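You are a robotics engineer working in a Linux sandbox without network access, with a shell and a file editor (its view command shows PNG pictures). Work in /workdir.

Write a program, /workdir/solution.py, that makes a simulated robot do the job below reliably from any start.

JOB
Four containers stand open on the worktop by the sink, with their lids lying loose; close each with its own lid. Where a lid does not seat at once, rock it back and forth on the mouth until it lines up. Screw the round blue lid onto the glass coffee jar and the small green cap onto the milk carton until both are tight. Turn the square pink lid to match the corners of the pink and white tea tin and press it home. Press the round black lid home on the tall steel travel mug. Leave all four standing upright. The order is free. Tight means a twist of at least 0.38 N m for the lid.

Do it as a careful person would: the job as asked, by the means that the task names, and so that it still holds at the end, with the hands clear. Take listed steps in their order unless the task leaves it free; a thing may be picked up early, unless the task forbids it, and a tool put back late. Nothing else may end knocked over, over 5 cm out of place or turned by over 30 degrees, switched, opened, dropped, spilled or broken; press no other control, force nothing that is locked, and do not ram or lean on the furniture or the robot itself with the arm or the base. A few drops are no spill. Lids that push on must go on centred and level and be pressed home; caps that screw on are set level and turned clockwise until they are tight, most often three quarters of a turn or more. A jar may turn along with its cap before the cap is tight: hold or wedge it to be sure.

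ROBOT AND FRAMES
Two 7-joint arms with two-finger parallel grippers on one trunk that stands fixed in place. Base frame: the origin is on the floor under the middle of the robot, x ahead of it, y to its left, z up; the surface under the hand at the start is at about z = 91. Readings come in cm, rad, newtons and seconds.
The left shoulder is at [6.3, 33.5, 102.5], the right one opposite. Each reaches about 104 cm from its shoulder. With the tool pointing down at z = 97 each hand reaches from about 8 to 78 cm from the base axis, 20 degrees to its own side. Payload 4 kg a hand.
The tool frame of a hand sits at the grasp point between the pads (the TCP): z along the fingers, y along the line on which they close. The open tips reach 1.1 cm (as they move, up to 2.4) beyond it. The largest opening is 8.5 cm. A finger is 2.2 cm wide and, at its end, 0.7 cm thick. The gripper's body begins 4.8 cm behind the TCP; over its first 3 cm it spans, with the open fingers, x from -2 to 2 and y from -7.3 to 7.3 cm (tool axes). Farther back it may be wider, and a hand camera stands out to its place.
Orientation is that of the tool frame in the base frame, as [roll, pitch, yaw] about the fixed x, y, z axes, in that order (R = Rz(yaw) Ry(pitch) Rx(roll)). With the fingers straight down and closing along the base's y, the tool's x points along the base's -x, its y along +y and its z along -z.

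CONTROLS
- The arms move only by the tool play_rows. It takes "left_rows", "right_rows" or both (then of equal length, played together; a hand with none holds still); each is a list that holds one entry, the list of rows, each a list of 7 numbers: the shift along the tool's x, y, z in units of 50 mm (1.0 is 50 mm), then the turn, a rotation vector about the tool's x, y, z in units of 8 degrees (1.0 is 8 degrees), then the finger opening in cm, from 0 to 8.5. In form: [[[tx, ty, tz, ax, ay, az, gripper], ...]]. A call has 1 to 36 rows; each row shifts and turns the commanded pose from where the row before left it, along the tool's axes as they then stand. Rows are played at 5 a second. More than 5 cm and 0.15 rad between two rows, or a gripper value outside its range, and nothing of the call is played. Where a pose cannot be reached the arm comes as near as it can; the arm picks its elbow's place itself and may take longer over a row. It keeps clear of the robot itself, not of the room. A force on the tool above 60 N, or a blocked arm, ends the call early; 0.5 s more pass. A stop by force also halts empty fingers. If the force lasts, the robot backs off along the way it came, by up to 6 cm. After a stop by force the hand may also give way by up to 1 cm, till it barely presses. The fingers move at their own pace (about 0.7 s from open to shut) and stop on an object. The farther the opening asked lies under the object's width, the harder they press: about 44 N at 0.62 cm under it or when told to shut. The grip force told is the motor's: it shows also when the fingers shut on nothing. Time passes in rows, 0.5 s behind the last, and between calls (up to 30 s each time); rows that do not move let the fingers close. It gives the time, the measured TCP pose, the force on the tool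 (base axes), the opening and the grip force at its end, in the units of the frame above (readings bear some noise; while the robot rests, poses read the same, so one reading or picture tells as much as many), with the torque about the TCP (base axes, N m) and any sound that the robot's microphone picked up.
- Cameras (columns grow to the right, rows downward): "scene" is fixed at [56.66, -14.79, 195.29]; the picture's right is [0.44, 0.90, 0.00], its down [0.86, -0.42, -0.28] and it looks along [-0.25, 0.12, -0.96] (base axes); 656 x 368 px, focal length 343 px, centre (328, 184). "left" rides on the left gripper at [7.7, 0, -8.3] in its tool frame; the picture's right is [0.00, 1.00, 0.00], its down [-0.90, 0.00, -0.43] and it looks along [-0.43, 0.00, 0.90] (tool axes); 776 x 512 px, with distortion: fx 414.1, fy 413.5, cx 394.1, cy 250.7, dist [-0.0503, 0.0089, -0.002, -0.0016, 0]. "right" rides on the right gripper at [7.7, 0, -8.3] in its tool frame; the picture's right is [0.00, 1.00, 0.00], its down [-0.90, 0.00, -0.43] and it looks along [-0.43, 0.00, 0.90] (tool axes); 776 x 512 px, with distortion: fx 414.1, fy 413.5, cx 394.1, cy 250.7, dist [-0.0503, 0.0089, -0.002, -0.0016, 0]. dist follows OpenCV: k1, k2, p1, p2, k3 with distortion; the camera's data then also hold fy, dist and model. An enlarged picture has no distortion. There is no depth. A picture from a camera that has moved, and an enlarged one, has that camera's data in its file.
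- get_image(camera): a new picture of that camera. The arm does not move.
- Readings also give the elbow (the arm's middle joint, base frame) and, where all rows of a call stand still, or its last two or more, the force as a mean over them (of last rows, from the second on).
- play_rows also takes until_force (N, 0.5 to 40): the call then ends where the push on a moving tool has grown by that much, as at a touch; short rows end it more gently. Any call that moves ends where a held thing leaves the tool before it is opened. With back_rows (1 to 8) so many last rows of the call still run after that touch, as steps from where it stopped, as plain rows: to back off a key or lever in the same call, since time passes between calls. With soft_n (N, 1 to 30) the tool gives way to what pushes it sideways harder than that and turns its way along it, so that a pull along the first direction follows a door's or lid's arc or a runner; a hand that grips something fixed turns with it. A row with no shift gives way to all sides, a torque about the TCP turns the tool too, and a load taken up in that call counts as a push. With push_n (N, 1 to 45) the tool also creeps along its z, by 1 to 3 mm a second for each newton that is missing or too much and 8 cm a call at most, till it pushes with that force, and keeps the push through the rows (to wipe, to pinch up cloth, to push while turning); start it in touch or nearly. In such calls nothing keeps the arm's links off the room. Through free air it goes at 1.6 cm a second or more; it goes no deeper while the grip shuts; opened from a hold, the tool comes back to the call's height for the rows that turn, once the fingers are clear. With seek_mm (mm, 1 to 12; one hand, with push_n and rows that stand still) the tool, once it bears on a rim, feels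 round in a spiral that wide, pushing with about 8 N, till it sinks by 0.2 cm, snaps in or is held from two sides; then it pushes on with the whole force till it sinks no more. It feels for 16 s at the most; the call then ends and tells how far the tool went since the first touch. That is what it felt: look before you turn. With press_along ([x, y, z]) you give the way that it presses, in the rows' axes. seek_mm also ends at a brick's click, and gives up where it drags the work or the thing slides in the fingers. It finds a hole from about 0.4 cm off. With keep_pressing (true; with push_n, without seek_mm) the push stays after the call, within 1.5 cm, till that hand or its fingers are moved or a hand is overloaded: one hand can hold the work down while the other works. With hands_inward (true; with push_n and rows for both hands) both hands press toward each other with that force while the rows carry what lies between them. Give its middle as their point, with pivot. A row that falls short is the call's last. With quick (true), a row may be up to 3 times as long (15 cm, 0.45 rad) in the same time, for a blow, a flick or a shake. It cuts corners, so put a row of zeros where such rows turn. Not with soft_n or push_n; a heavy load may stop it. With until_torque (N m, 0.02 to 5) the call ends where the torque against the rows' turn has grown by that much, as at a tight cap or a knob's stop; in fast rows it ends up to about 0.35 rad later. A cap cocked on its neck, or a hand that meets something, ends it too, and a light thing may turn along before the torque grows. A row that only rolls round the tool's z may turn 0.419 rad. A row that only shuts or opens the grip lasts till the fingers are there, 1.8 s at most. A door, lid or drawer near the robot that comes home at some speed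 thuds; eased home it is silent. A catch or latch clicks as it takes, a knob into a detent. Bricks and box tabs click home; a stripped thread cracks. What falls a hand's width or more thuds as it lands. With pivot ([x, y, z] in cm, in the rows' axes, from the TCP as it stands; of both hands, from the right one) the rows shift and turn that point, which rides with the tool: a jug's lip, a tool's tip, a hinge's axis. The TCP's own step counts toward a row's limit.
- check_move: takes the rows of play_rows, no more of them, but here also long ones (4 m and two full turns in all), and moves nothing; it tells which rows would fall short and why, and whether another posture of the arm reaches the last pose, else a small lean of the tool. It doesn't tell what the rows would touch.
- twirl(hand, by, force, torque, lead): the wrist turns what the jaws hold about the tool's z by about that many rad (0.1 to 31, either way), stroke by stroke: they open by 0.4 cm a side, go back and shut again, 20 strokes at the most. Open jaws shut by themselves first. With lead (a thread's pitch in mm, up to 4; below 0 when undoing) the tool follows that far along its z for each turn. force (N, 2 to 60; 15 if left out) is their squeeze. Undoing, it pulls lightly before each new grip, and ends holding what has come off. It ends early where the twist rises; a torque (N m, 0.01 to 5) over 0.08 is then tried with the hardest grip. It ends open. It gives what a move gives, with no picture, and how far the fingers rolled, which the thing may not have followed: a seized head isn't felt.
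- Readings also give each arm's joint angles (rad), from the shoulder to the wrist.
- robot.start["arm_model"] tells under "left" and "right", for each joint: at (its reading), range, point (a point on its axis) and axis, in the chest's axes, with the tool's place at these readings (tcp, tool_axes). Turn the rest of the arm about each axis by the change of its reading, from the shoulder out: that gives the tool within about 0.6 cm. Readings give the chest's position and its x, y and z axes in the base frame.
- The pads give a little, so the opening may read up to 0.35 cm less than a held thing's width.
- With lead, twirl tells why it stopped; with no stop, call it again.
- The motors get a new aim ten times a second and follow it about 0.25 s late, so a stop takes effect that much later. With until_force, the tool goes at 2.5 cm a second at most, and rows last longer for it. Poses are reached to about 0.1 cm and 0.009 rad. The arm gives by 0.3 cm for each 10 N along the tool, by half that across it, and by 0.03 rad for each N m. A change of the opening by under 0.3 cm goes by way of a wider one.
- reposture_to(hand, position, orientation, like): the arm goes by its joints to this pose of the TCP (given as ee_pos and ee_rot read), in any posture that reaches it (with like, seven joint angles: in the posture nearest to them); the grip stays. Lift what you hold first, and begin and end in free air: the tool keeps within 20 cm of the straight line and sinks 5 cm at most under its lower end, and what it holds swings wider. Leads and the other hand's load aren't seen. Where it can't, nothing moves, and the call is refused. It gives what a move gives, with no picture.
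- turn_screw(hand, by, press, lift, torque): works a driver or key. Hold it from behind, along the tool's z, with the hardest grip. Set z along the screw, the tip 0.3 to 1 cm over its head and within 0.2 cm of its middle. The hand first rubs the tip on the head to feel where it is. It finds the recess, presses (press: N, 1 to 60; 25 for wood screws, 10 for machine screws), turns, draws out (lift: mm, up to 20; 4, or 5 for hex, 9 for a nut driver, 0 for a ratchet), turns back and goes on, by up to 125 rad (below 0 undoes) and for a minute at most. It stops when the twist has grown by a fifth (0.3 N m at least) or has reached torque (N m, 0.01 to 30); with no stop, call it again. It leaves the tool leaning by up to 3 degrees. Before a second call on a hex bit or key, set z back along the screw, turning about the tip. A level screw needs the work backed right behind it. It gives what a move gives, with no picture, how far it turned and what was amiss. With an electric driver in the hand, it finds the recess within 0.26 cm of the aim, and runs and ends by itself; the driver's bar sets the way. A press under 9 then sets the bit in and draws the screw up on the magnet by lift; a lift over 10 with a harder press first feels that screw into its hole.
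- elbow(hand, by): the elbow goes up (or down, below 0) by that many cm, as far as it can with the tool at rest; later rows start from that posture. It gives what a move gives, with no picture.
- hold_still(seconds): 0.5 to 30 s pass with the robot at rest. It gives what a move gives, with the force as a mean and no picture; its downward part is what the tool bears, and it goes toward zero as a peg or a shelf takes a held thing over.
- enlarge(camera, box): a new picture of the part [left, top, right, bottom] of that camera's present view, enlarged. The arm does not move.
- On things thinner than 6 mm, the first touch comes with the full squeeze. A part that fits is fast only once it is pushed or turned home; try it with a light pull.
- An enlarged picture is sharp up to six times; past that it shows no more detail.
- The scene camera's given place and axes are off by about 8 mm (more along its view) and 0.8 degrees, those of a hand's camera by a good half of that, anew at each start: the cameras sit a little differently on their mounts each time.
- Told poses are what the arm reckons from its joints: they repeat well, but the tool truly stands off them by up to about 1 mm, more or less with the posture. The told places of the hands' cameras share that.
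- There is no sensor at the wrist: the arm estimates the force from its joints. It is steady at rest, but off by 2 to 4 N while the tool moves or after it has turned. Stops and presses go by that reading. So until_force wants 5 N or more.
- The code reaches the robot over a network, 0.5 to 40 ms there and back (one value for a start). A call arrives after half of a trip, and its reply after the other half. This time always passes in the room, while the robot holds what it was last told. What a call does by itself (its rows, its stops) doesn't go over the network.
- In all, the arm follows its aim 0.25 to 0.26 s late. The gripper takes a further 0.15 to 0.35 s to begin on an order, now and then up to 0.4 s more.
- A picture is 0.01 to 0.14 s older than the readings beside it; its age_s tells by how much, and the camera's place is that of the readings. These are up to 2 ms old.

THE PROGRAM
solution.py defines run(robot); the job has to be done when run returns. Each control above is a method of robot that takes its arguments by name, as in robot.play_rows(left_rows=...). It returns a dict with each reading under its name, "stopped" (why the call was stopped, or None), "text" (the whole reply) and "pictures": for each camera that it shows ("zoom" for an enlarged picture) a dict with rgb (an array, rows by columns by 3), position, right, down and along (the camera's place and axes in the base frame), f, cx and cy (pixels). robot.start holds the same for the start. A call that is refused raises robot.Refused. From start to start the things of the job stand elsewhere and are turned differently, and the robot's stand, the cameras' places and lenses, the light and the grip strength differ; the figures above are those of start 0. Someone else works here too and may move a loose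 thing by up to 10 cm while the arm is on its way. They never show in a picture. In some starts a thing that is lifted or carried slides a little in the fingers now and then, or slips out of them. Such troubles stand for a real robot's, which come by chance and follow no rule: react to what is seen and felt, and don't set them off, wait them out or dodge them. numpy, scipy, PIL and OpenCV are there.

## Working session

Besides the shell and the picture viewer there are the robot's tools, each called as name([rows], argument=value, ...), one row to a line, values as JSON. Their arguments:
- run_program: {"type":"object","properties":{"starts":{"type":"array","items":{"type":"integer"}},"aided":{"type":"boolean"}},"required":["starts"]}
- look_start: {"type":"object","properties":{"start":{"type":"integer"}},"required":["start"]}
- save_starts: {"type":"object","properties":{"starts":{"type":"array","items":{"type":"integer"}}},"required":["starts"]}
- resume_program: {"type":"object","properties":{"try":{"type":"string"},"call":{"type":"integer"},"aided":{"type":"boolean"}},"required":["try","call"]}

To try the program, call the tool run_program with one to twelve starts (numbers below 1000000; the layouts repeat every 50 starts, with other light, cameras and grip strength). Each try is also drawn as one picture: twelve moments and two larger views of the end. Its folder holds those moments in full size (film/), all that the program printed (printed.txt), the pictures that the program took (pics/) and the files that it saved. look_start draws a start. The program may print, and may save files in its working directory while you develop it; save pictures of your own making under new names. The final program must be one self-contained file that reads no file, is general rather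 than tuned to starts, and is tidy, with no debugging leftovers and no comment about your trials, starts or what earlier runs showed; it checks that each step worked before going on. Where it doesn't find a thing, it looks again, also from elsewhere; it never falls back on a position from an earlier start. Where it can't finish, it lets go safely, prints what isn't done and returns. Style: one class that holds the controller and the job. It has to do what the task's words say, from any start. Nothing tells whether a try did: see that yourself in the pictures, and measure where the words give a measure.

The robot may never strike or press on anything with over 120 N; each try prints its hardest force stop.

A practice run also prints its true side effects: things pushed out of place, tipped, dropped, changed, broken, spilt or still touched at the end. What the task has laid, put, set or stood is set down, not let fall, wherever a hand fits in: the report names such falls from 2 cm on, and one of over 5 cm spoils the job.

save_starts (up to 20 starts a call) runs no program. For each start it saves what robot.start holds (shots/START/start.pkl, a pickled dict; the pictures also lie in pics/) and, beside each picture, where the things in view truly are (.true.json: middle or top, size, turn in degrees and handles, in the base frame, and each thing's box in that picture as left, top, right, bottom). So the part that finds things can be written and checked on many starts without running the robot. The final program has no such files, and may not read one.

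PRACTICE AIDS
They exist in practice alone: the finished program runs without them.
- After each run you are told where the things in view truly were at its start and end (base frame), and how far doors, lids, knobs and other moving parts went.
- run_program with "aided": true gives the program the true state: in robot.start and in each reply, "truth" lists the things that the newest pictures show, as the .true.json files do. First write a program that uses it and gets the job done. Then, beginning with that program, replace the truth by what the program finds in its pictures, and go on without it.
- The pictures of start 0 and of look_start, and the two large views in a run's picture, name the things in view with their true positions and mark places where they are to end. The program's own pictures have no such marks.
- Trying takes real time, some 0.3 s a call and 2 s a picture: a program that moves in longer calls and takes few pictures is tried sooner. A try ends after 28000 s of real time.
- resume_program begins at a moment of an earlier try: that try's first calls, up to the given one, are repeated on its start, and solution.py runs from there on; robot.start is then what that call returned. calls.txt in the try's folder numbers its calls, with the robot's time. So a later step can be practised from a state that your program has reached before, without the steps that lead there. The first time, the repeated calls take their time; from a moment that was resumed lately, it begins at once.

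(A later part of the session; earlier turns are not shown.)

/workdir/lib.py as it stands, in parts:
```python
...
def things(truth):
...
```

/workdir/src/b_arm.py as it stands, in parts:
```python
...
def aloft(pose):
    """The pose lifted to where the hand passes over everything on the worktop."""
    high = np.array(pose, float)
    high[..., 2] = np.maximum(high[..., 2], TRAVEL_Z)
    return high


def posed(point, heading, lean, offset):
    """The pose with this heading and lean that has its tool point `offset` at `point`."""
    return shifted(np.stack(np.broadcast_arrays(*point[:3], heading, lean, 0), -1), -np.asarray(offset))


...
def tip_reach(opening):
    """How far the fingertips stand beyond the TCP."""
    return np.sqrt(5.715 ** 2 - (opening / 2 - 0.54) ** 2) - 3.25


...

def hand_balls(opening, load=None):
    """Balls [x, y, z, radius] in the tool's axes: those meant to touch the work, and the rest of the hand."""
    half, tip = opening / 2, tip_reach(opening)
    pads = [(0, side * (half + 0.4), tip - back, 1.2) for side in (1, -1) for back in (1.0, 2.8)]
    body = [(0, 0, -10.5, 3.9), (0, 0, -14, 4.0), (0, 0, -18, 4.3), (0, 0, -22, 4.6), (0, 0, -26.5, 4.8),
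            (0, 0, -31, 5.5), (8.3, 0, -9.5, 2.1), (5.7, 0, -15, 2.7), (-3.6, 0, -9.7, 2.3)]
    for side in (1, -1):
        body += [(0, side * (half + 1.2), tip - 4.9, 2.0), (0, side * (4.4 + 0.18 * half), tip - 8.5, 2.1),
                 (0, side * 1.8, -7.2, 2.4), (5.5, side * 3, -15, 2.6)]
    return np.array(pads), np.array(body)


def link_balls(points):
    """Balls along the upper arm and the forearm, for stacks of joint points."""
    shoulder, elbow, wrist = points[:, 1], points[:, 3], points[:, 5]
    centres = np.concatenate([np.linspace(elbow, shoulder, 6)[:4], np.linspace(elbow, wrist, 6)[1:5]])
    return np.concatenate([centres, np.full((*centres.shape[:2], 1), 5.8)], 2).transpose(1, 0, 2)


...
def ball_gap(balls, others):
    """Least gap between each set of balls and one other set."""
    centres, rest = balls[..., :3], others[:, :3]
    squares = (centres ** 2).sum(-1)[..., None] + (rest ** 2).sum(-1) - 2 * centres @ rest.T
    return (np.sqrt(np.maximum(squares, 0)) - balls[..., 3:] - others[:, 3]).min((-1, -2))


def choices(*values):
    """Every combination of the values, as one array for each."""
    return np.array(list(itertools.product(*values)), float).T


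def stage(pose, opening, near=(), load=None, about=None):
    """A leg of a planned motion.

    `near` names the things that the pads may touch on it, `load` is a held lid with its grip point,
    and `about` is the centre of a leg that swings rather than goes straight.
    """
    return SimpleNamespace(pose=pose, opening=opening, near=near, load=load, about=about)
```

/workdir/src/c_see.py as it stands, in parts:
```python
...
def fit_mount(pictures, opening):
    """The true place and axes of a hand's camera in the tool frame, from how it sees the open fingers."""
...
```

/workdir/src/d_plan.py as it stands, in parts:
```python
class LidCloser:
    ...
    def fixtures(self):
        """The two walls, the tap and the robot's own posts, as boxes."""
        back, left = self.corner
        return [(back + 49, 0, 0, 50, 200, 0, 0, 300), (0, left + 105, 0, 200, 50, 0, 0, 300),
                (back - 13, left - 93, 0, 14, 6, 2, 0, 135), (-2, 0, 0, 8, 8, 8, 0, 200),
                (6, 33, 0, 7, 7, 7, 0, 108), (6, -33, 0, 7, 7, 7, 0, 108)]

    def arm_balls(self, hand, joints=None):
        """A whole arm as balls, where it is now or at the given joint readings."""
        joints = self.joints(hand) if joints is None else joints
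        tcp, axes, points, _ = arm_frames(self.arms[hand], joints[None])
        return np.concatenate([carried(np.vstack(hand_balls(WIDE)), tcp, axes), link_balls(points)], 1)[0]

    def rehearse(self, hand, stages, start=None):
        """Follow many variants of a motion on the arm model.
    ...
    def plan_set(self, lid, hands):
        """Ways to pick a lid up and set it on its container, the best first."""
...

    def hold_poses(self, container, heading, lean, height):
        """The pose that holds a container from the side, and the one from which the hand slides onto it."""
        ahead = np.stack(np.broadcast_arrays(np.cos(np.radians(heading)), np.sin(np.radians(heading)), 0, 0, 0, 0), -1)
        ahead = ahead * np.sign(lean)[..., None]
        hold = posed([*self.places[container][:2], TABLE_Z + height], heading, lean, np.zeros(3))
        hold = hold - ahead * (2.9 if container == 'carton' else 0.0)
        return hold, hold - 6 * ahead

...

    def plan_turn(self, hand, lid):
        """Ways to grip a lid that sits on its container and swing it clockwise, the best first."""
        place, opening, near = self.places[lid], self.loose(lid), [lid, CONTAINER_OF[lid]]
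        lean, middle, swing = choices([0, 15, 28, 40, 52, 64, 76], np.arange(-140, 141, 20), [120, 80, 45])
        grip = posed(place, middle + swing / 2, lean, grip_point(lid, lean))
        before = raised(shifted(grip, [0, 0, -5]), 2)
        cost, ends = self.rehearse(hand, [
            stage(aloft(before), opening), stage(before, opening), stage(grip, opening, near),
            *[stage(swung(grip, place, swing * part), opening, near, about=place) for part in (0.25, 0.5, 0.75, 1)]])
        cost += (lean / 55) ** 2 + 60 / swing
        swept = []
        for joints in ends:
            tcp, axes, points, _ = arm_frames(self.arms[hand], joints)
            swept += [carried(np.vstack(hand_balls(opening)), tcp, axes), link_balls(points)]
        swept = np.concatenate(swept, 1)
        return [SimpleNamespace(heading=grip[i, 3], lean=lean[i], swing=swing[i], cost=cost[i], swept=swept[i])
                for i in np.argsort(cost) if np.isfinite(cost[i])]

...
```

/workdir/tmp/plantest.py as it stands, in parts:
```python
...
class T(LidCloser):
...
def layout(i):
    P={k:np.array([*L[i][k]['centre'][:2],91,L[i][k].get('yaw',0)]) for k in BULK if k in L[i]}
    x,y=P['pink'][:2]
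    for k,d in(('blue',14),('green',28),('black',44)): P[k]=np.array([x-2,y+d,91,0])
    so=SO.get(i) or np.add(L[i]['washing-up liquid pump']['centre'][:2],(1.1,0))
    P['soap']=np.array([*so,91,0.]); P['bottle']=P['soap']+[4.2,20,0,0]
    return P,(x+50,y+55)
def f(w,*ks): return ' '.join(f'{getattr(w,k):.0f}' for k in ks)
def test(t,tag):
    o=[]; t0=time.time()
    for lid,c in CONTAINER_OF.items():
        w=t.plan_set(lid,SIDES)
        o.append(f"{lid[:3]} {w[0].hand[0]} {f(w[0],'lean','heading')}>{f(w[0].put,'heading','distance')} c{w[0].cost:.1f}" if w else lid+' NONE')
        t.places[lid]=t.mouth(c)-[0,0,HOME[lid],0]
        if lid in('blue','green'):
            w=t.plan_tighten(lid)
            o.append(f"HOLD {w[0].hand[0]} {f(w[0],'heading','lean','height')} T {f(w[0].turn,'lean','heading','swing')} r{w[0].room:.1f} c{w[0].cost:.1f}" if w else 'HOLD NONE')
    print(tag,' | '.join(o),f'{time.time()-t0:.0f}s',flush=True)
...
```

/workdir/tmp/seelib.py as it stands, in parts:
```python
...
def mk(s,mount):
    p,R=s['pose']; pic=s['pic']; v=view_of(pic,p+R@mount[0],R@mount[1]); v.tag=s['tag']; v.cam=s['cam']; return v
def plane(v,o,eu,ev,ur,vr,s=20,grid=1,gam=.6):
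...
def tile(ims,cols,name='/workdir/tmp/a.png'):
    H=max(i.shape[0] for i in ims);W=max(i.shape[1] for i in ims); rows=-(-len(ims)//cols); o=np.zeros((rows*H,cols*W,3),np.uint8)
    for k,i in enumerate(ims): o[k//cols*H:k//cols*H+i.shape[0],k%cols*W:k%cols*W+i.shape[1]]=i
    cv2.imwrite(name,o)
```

View /workdir/tmp/a.png

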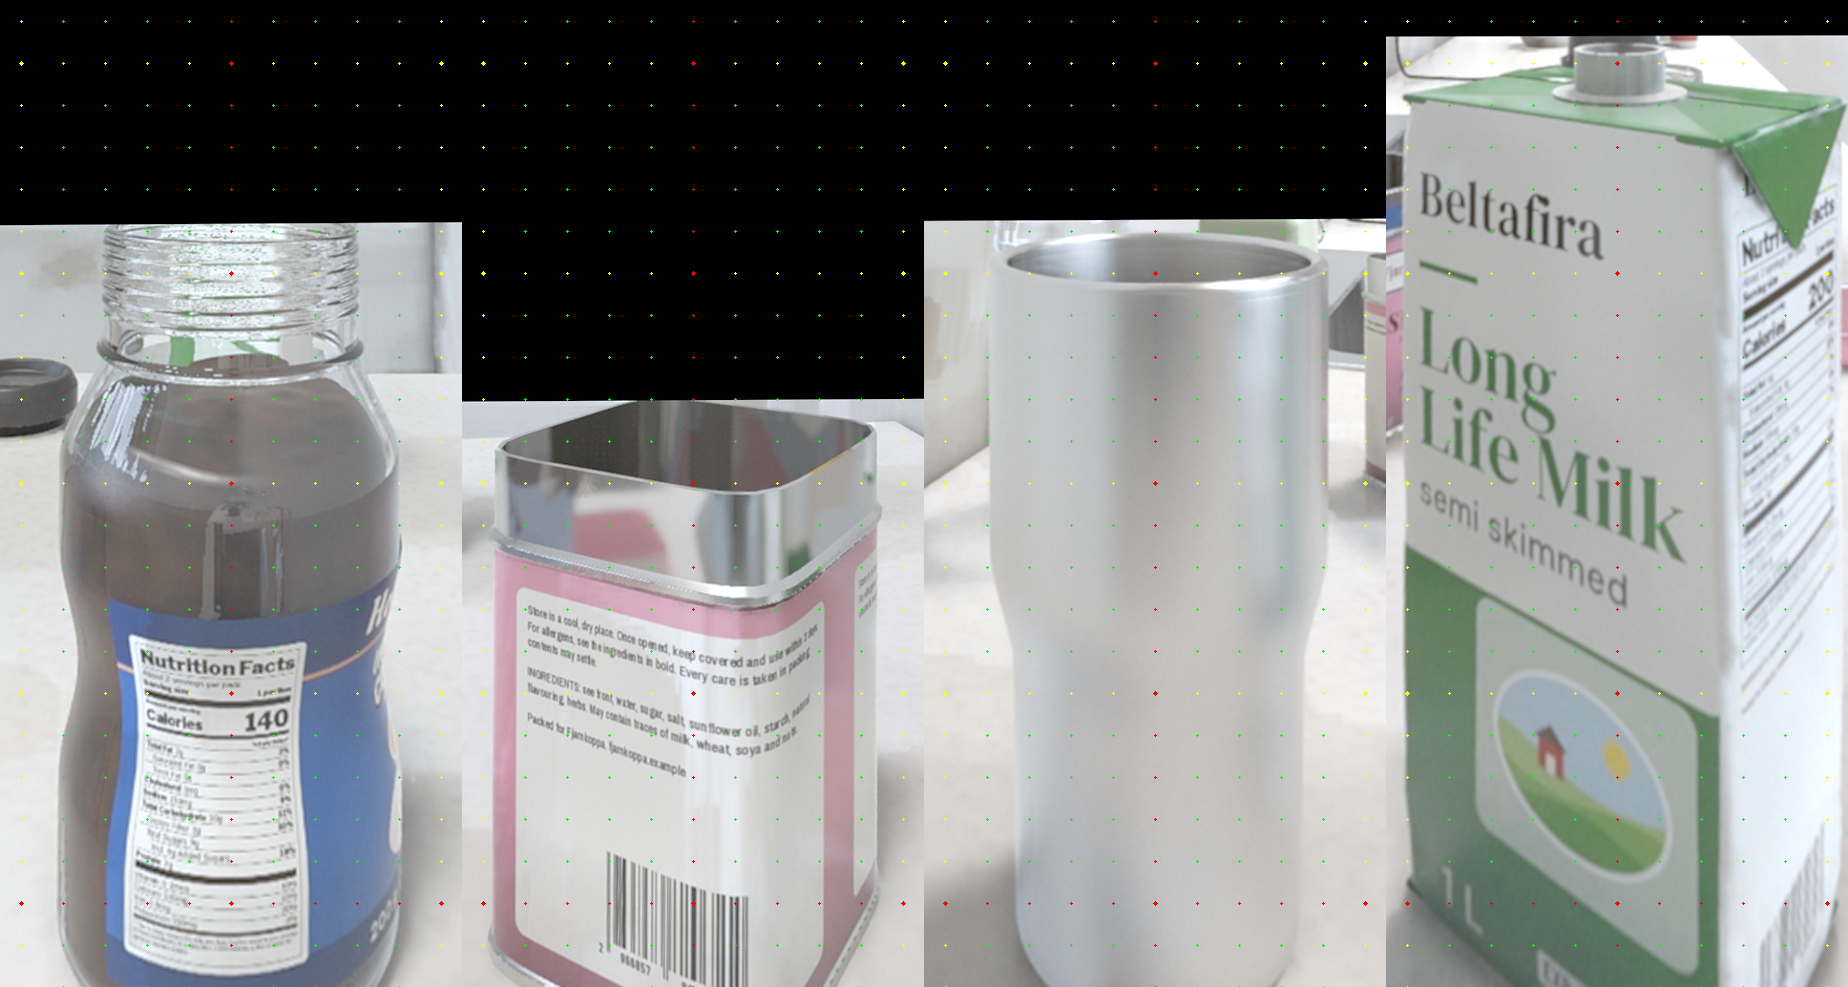

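View /workdir/tmp/b.png

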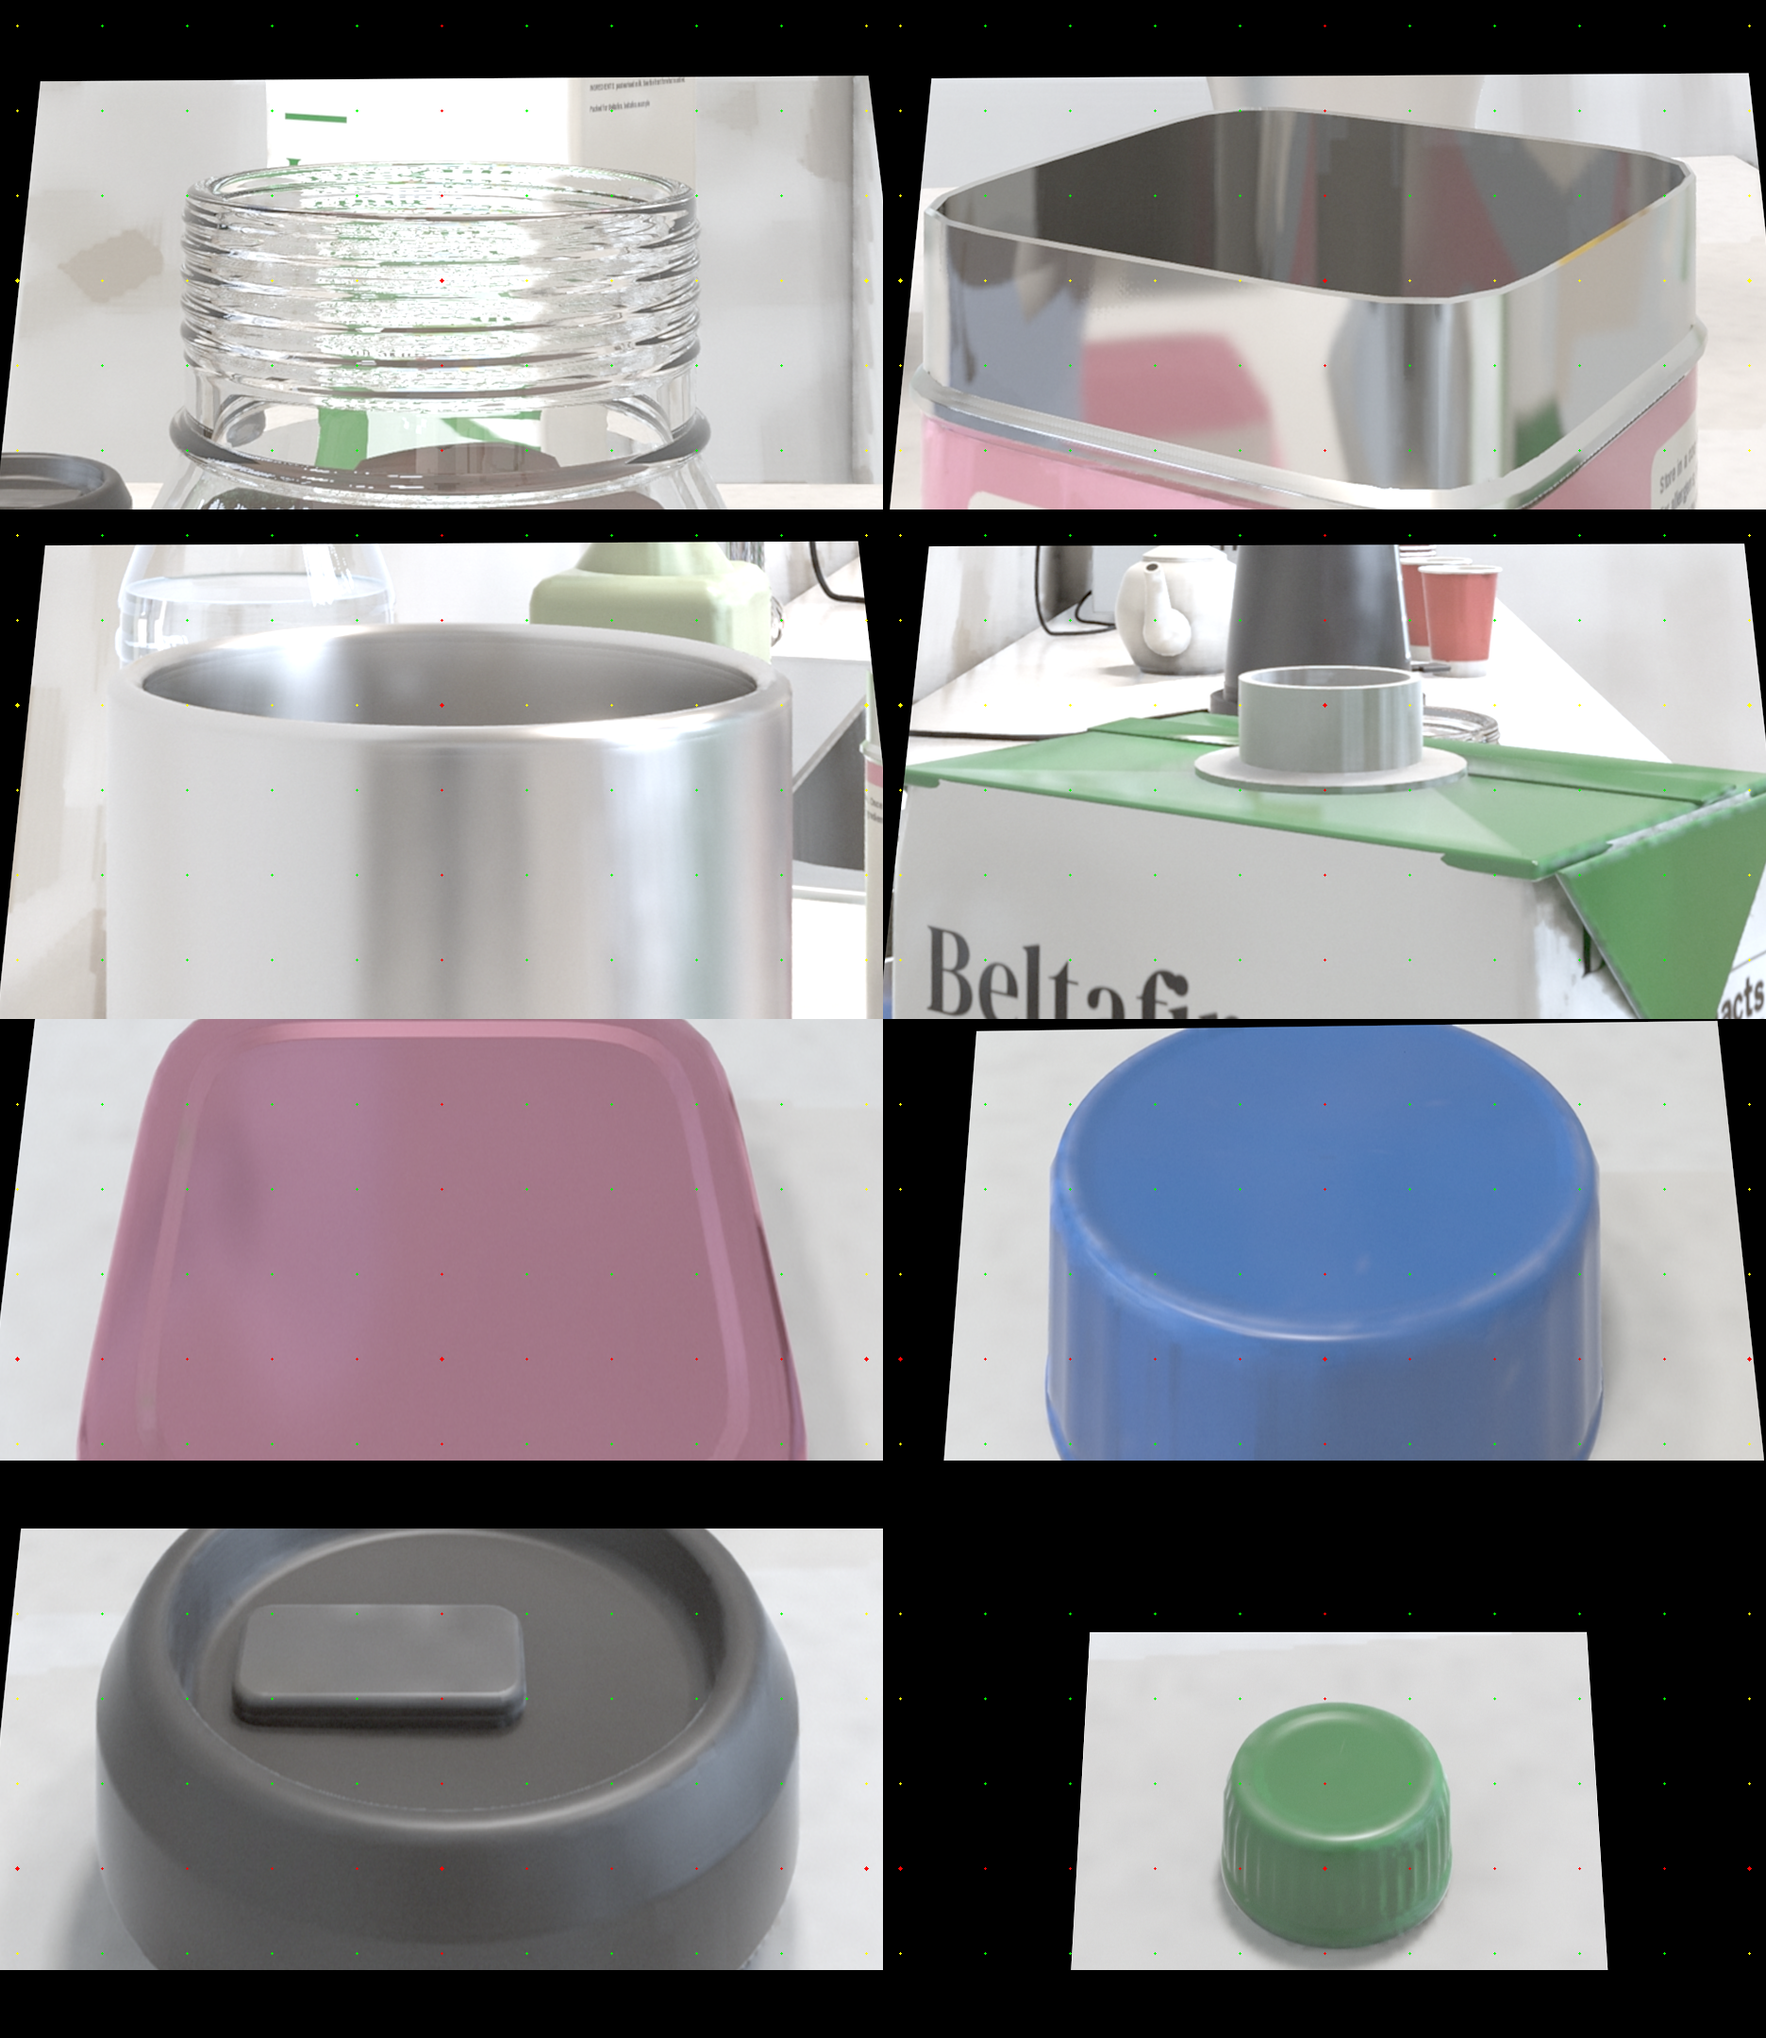

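```bash
cd /workdir
python - <<'E'
import re
p='/workdir/src/d_plan.py'; s=open(p).read()
a=s.index('    def hold_poses'); b=s.index('    def plan_turn')
s=s[:a]+'''    def hold_poses(self, container, side, skew, lean, height, wedge):
        """The pose that keeps a container from turning, and the one from which the hand slides there.

        The hand comes from the direction `side`. It grips the container, or it is a `wedge`: its shut
        fingers, at `skew` to that direction, stand in the way of the carton's corner.
        """
        place = self.places[container]
        side = side + (place[3] if container == 'carton' else 0)
        ahead = np.exp(1j * np.radians(side))
        short = 2.9 if container == 'carton' else np.maximum(0.072 * (73 - abs(lean)), 0)
        spot = place[0] + 1j * place[1] - ahead * np.where(wedge, 4.3 + 3.4j, short)
        offset = np.multiply.outer(wedge, [0, 0, tip_reach(0) - 0.8])
        return [posed([at.real, at.imag, TABLE_Z + height], side + skew, lean, offset) for at in (spot, spot - 3 * ahead)]

    def plan_tighten(self, lid):
        """Ways to hold a container with one hand so that the other can turn its lid, the best first."""
        container, ways = CONTAINER_OF[lid], []
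        if container == 'jar':
            sides = np.arange(-140, 141, 10)
            kinds = [np.c_[choices(sides, [0], [56, 64, 73, 80, 87], [7, 10], [0]),
                           choices(sides, [180, -180], [-56, -68], [10], [0])]]
        else:
            yaw = self.places[container][3]
            sides = yaw % 180 - yaw + np.array([-180, 0])
            kinds = [np.c_[choices(sides, [0], [62, 75, 88], [7.5, 10, 13, 16], [0]),
                           choices(sides, [180, -180], [-48, -60, -75], [10, 13, 16], [0])],
                     choices(np.r_[sides - 90, sides[1] + 90], np.arange(-30, 76, 15), [45, 60, 75, 88], [12, 16.5], [1])]
        for hand in SIDES:
            turns = self.plan_turn(OTHER[hand], lid)
            swept, turn_cost = np.array([turn.swept for turn in turns]), np.array([turn.cost for turn in turns])
            for kind in kinds if turns else ():
                side, skew, lean, height, wedge = kind
                hold, before = self.hold_poses(container, *kind)
                opening, near = 0.0 if wedge[0] else WIDE, [container, lid]
                cost, ends = self.rehearse(hand, [stage(aloft(before), opening), stage(before, opening, near),
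                                                  stage(hold, opening, near)])
                cost += 0.03 * height + 1.0 * (lean < 0) + 2.0 * wedge + 0.1 * np.maximum(73 - abs(lean), 0) * (lid == 'blue')
                for i in np.argsort(cost)[:min(60, np.isfinite(cost).sum())]:
                    room = ball_gap(swept, self.arm_balls(hand, ends[-1][i], opening)) - 0.5
                    total = cost[i] + turn_cost + np.where(room > 0.5, 5 * np.exp(-room / 1.2), np.inf)
                    if np.isfinite(total.min()):
                        ways.append(SimpleNamespace(hand=hand, hold=kind[:, i], opening=opening, cost=total.min(),
                                                    turn=turns[total.argmin()], room=room[total.argmin()]))
        return sorted(ways, key=lambda way: way.cost)

'''+s[b:]
s=s.replace('def arm_balls(self, hand, joints=None):','def arm_balls(self, hand, joints=None, opening=WIDE):').replace('np.vstack(hand_balls(WIDE)), tcp, axes), link','np.vstack(hand_balls(opening)), tcp, axes), link').replace('(-2, 0, 0, 8, 8, 8, 0, 200)','(-6, 0, 0, 4, 4, 4, 0, 200)')
s=s.replace('np.arange(-140, 141, 20), [120, 80, 45]','np.arange(-135, 136, 15), [120, 75, 40]')
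open(p,'w').write(s)
p='/workdir/src/b_arm.py'; s=open(p).read()
s=s.replace('(0, 0, -18, 4.3), (0, 0, -22, 4.6), (0, 0, -26.5, 4.8),\n            (0, 0, -31, 5.5)','(0, 0, -18, 4.1), (0, 0, -22, 4.3), (0, 0, -26.5, 4.6),\n            (0, 0, -31, 5.3)').replace('1), 5.8)','1), 5.3)').replace('def hand_balls(opening, load=None)','def hand_balls(opening)')
open(p,'w').write(s)
p='/workdir/tmp/plantest.py'; s=open(p).read()
s=s.replace("{f(w[0],'heading','lean','height')}","{w[0].hold.astype(int).tolist()}").replace("w=t.plan_set(lid,SIDES)\n        o.append(","w=t.plan_set(lid,SIDES) if 'set' in sys.argv else 0\n        if w!=0: o.append(")
open(p,'w').write(s)
E
time python tmp/plantest.py
```

```text
{'left': array([-0.1725853 , -0.17885634,  0.46563612,  1.39043028, -0.02395788,
        1.77070353,  0.63093215]), 'right': array([ 0.45377212, -0.29823387,  0.80438627,  1.39758736,  0.15803826,
        1.78426349,  0.39241894])}
0 HOLD r [90, 0, 87, 7, 0] T 15 -52 75 r3.5 c3.5 | HOLD r [0, 0, 75, 16, 0] T 28 -22 75 r3.2 c4.8 2s
1 HOLD r [70, 0, 87, 10, 0] T 28 -55 40 r2.8 c7.2 | HOLD l [0, 0, 75, 7, 0] T 15 68 75 r4.3 c3.2 2s
2 HOLD l [-50, 0, 87, 7, 0] T 15 -8 75 r2.5 c3.7 | HOLD r [0, 0, 62, 16, 0] T 28 -55 40 r3.1 c4.9 2s
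3 HOLD l [-30, 0, 87, 7, 0] T 15 8 75 r2.8 c3.8 | HOLD r [90, 45, 75, 12, 1] T 28 8 75 r3.8 c5.7 2s
4 HOLD r [80, 0, 87, 7, 0] T 15 -68 75 r3.1 c4.1 | HOLD r [-90, 45, 60, 12, 1] T 15 30 120 r2.3 c5.2 2s
5 HOLD l [-30, 0, 64, 7, 0] T 0 -10 40 r1.7 c7.9 | HOLD r [90, 15, 75, 12, 1] T 15 15 120 r5.2 c5.5 2s
6 HOLD l [-20, 0, 73, 7, 0] T 15 5 40 r1.4 c5.4 | HOLD l [-270, 45, 75, 12, 1] T 15 90 120 r5.9 c4.9 2s
7 HOLD l [-30, 0, 64, 7, 0] T 0 -10 40 r1.7 c7.3 | HOLD l [-180, 0, 75, 10, 0] T 15 68 75 r3.3 c3.6 2s
8 HOLD l [-40, 0, 87, 7, 0] T 15 -8 75 r2.5 c3.9 | HOLD l [-90, 75, 88, 12, 1] T 52 68 75 r6.9 c6.3 2s
9 HOLD r [70, 0, 87, 7, 0] T 15 -68 75 r3.1 c4.4 | HOLD r [90, 30, 60, 12, 1] T 15 0 120 r2.3 c5.9 2s
10 HOLD l [-90, 0, 87, 10, 0] T 40 65 40 r2.4 c5.4 | HOLD l [0, 0, 75, 7, 0] T 28 52 75 r4.6 c3.6 2s
11 HOLD r [50, 0, 87, 10, 0] T 28 -70 40 r2.4 c6.6 | HOLD r [-90, 30, 75, 12, 1] T 15 0 120 r6.7 c4.9 3s
12 HOLD r [90, 0, 87, 7, 0] T 15 -52 75 r3.5 c3.7 | HOLD l [-270, 45, 60, 12, 1] T 15 98 75 r3.7 c5.0 3s
13 HOLD r [90, 0, 87, 7, 0] T 15 -52 75 r3.5 c3.4 | HOLD l [0, 0, 62, 16, 0] T 40 80 40 r2.8 c4.6 3s
14 HOLD l [-80, 0, 87, 7, 0] T 15 -38 75 r2.5 c4.0 | HOLD r [90, 30, 60, 16, 1] T 28 -8 75 r2.7 c6.5 3s
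15 HOLD l [-100, 0, 87, 10, 0] T 28 65 40 r2.8 c5.2 | HOLD r [0, 180, -60, 10, 0] T 15 0 120 r3.8 c5.2 2s
16 HOLD l [30, 0, 73, 7, 0] T 15 50 40 r1.8 c6.1 | HOLD r [180, 0, 62, 7, 0] T 28 22 75 r1.9 c4.0 2s
17 HOLD r [90, 0, 87, 7, 0] T 15 -52 75 r3.5 c3.6 | HOLD l [90, -30, 60, 16, 1] T 40 80 40 r1.5 c9.7 3s
18 HOLD r [-10, 0, 80, 7, 0] T 15 5 40 r2.5 c4.4 | HOLD l [-90, -15, 60, 12, 1] T 15 52 75 r1.9 c6.6 2s
19 HOLD r [-20, 0, 87, 7, 0] T 28 -10 40 r2.6 c4.7 | HOLD r [-90, 30, 75, 16, 1] T 40 22 75 r2.5 c7.1 2s
real	0m47.022s
user	0m45.931s
sys	0m0.947s
```

```bash
cd /workdir && for d in runs/012* runs/013* runs/011*; do echo $d $(stat -c '%y' $d/solution.py | cut -c12-19) $(stat -c '%y' $d/pics/000_left.png | cut -c12-19) $(stat -c '%y' $d/shots.pkl | cut -c12-19) $(stat -c '%y' $d/film.png | cut -c12-19); done
cat > tmp/planrand.py <<'E'
import sys; sys.path.insert(0,'/workdir/tmp')
from plantest import *
t=T(); rng=np.random.default_rng(1)
for k in range(120):
    P,t.corner=layout(k%20)
    while 1:
        Q={n:p.copy() for n,p in P.items()}
        for n in CONTAINER_OF.values(): Q[n]+=[*rng.uniform(-7,7,2),0,rng.uniform(0,360)]
        ok=all(np.linalg.norm((Q[a]-Q[b])[:2])>(12 if b in CONTAINER_OF.values() else 9.8 if b!='green' else 8) for a in CONTAINER_OF.values() for b in Q if a!=b)
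        ok&=all(t.corner[1]-62<Q[a][1]<t.corner[1]-5 and Q[a][0]<t.corner[0]-12 for a in CONTAINER_OF.values())
        if ok: break
    t.places=Q; test(t,str(k)+' '+' '.join(f"{n[0]}{Q[n][0]:.0f},{Q[n][1]:.0f}" for n in [*CONTAINER_OF.values(),'soap']))
E
OMP_NUM_THREADS=1 nohup python tmp/planrand.py set > tmp/planrand.txt 2>&1 &
```

```text
runs/012_start100 01:11:54 00:00:00 01:12:42 00:00:00
runs/012_start101 01:11:54 00:00:00 01:12:44 00:00:00
runs/012_start102 01:14:28 00:00:00 01:15:55 00:00:00
runs/012_start103 01:13:01 00:00:00 01:14:11 00:00:00
runs/012_start105 01:13:00 00:00:00 01:14:08 00:00:00
runs/012_start106 01:11:51 00:00:00 01:12:36 00:00:00
runs/012_start108 01:12:58 00:00:00 01:14:04 00:00:00
runs/012_start109 01:11:54 00:00:00 01:12:44 00:00:00
runs/012_start110 01:14:22 00:00:00 01:15:49 00:00:00
runs/012_start119 01:12:59 00:00:00 01:14:05 00:00:00
runs/013_start112 01:28:55 00:00:00 01:31:34 00:00:00
runs/011_start57 01:06:22 00:00:00 01:10:03 00:00:00
```

```bash
cd /workdir && cat > tmp/surv.py <<'E'
exec(open('/workdir/tmp/seelib.py').read())
D=[]
for f in sorted(glob.glob('runs/012*/shots.pkl')):
    S=pickle.load(open(f,'rb')); T={}
    for s in S:
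        T.update(things(s['truth']))
        for t in s['truth']:
            if t['name']=='washing-up liquid': T['soap']=t
            if t['name']=='water bottle': T['bottle']=t
    M={h:fit_mount([s['pic'] for s in S if s['cam']==h],8.52) for h in SIDES}
    print(f,[(m[0],round(m[2],2)) for m in M.values()])
    D.append((f[14:17],S,M,{k:np.array([*t['centre'][:2],91,t['yaw']]) for k,t in T.items()}))
pickle.dump(D,open('tmp/surv.pkl','wb'))
ims=[]
for n in('jar','tin','mug','carton','soap'):
  for name,S,M,T in D:
    for s in S[2:]:
        v=mk(s,M[s['cam']]); ims.append(plane(v,T[n][:3]+[0,0,BULK[n][3] if n!='soap' else 15],[0,-1,0],[1,0,0],(-8,8),(-8,8),6,0,1))
tile(ims,20)
E
python tmp/surv.py
```

```text
runs/012_start100/shots.pkl [(array([ 8.31 ,  0.355, -8.339]), np.float64(0.99)), (array([ 7.509, -0.014, -7.942]), np.float64(1.0))]
runs/012_start101/shots.pkl [(array([ 8.173, -0.058, -9.187]), np.float64(1.0)), (array([ 7.741, -0.133, -7.573]), np.float64(0.96))]
runs/012_start102/shots.pkl [(array([ 7.834,  0.339, -8.848]), np.float64(1.0)), (array([ 7.747, -0.043, -8.83 ]), np.float64(1.0))]
runs/012_start103/shots.pkl [(array([ 7.992, -0.056, -8.464]), np.float64(1.0)), (array([ 7.949,  0.186, -8.675]), np.float64(1.0))]
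runs/012_start105/shots.pkl [(array([ 7.954,  0.139, -8.079]), np.float64(0.98)), (array([ 7.667,  0.227, -8.491]), np.float64(1.0))]
runs/012_start106/shots.pkl [(array([ 7.668,  0.072, -8.192]), np.float64(1.0)), (array([ 7.886, -0.106, -8.436]), np.float64(1.0))]
runs/012_start108/shots.pkl [(array([ 8.354, -0.383, -8.86 ]), np.float64(1.0)), (array([ 7.596,  0.03 , -7.77 ]), np.float64(0.98))]
runs/012_start109/shots.pkl [(array([ 7.86 , -0.092, -8.143]), np.float64(1.0)), (array([ 7.718,  0.117, -8.128]), np.float64(1.0))]
runs/012_start110/shots.pkl [(array([ 7.508, -0.161, -8.434]), np.float64(1.0)), (array([ 8.219, -0.693, -9.098]), np.float64(1.0))]
runs/012_start119/shots.pkl [(array([ 8.164, -0.272, -9.303]), np.float64(1.0)), (array([ 7.733, -0.266, -8.213]), np.float64(1.0))]
```

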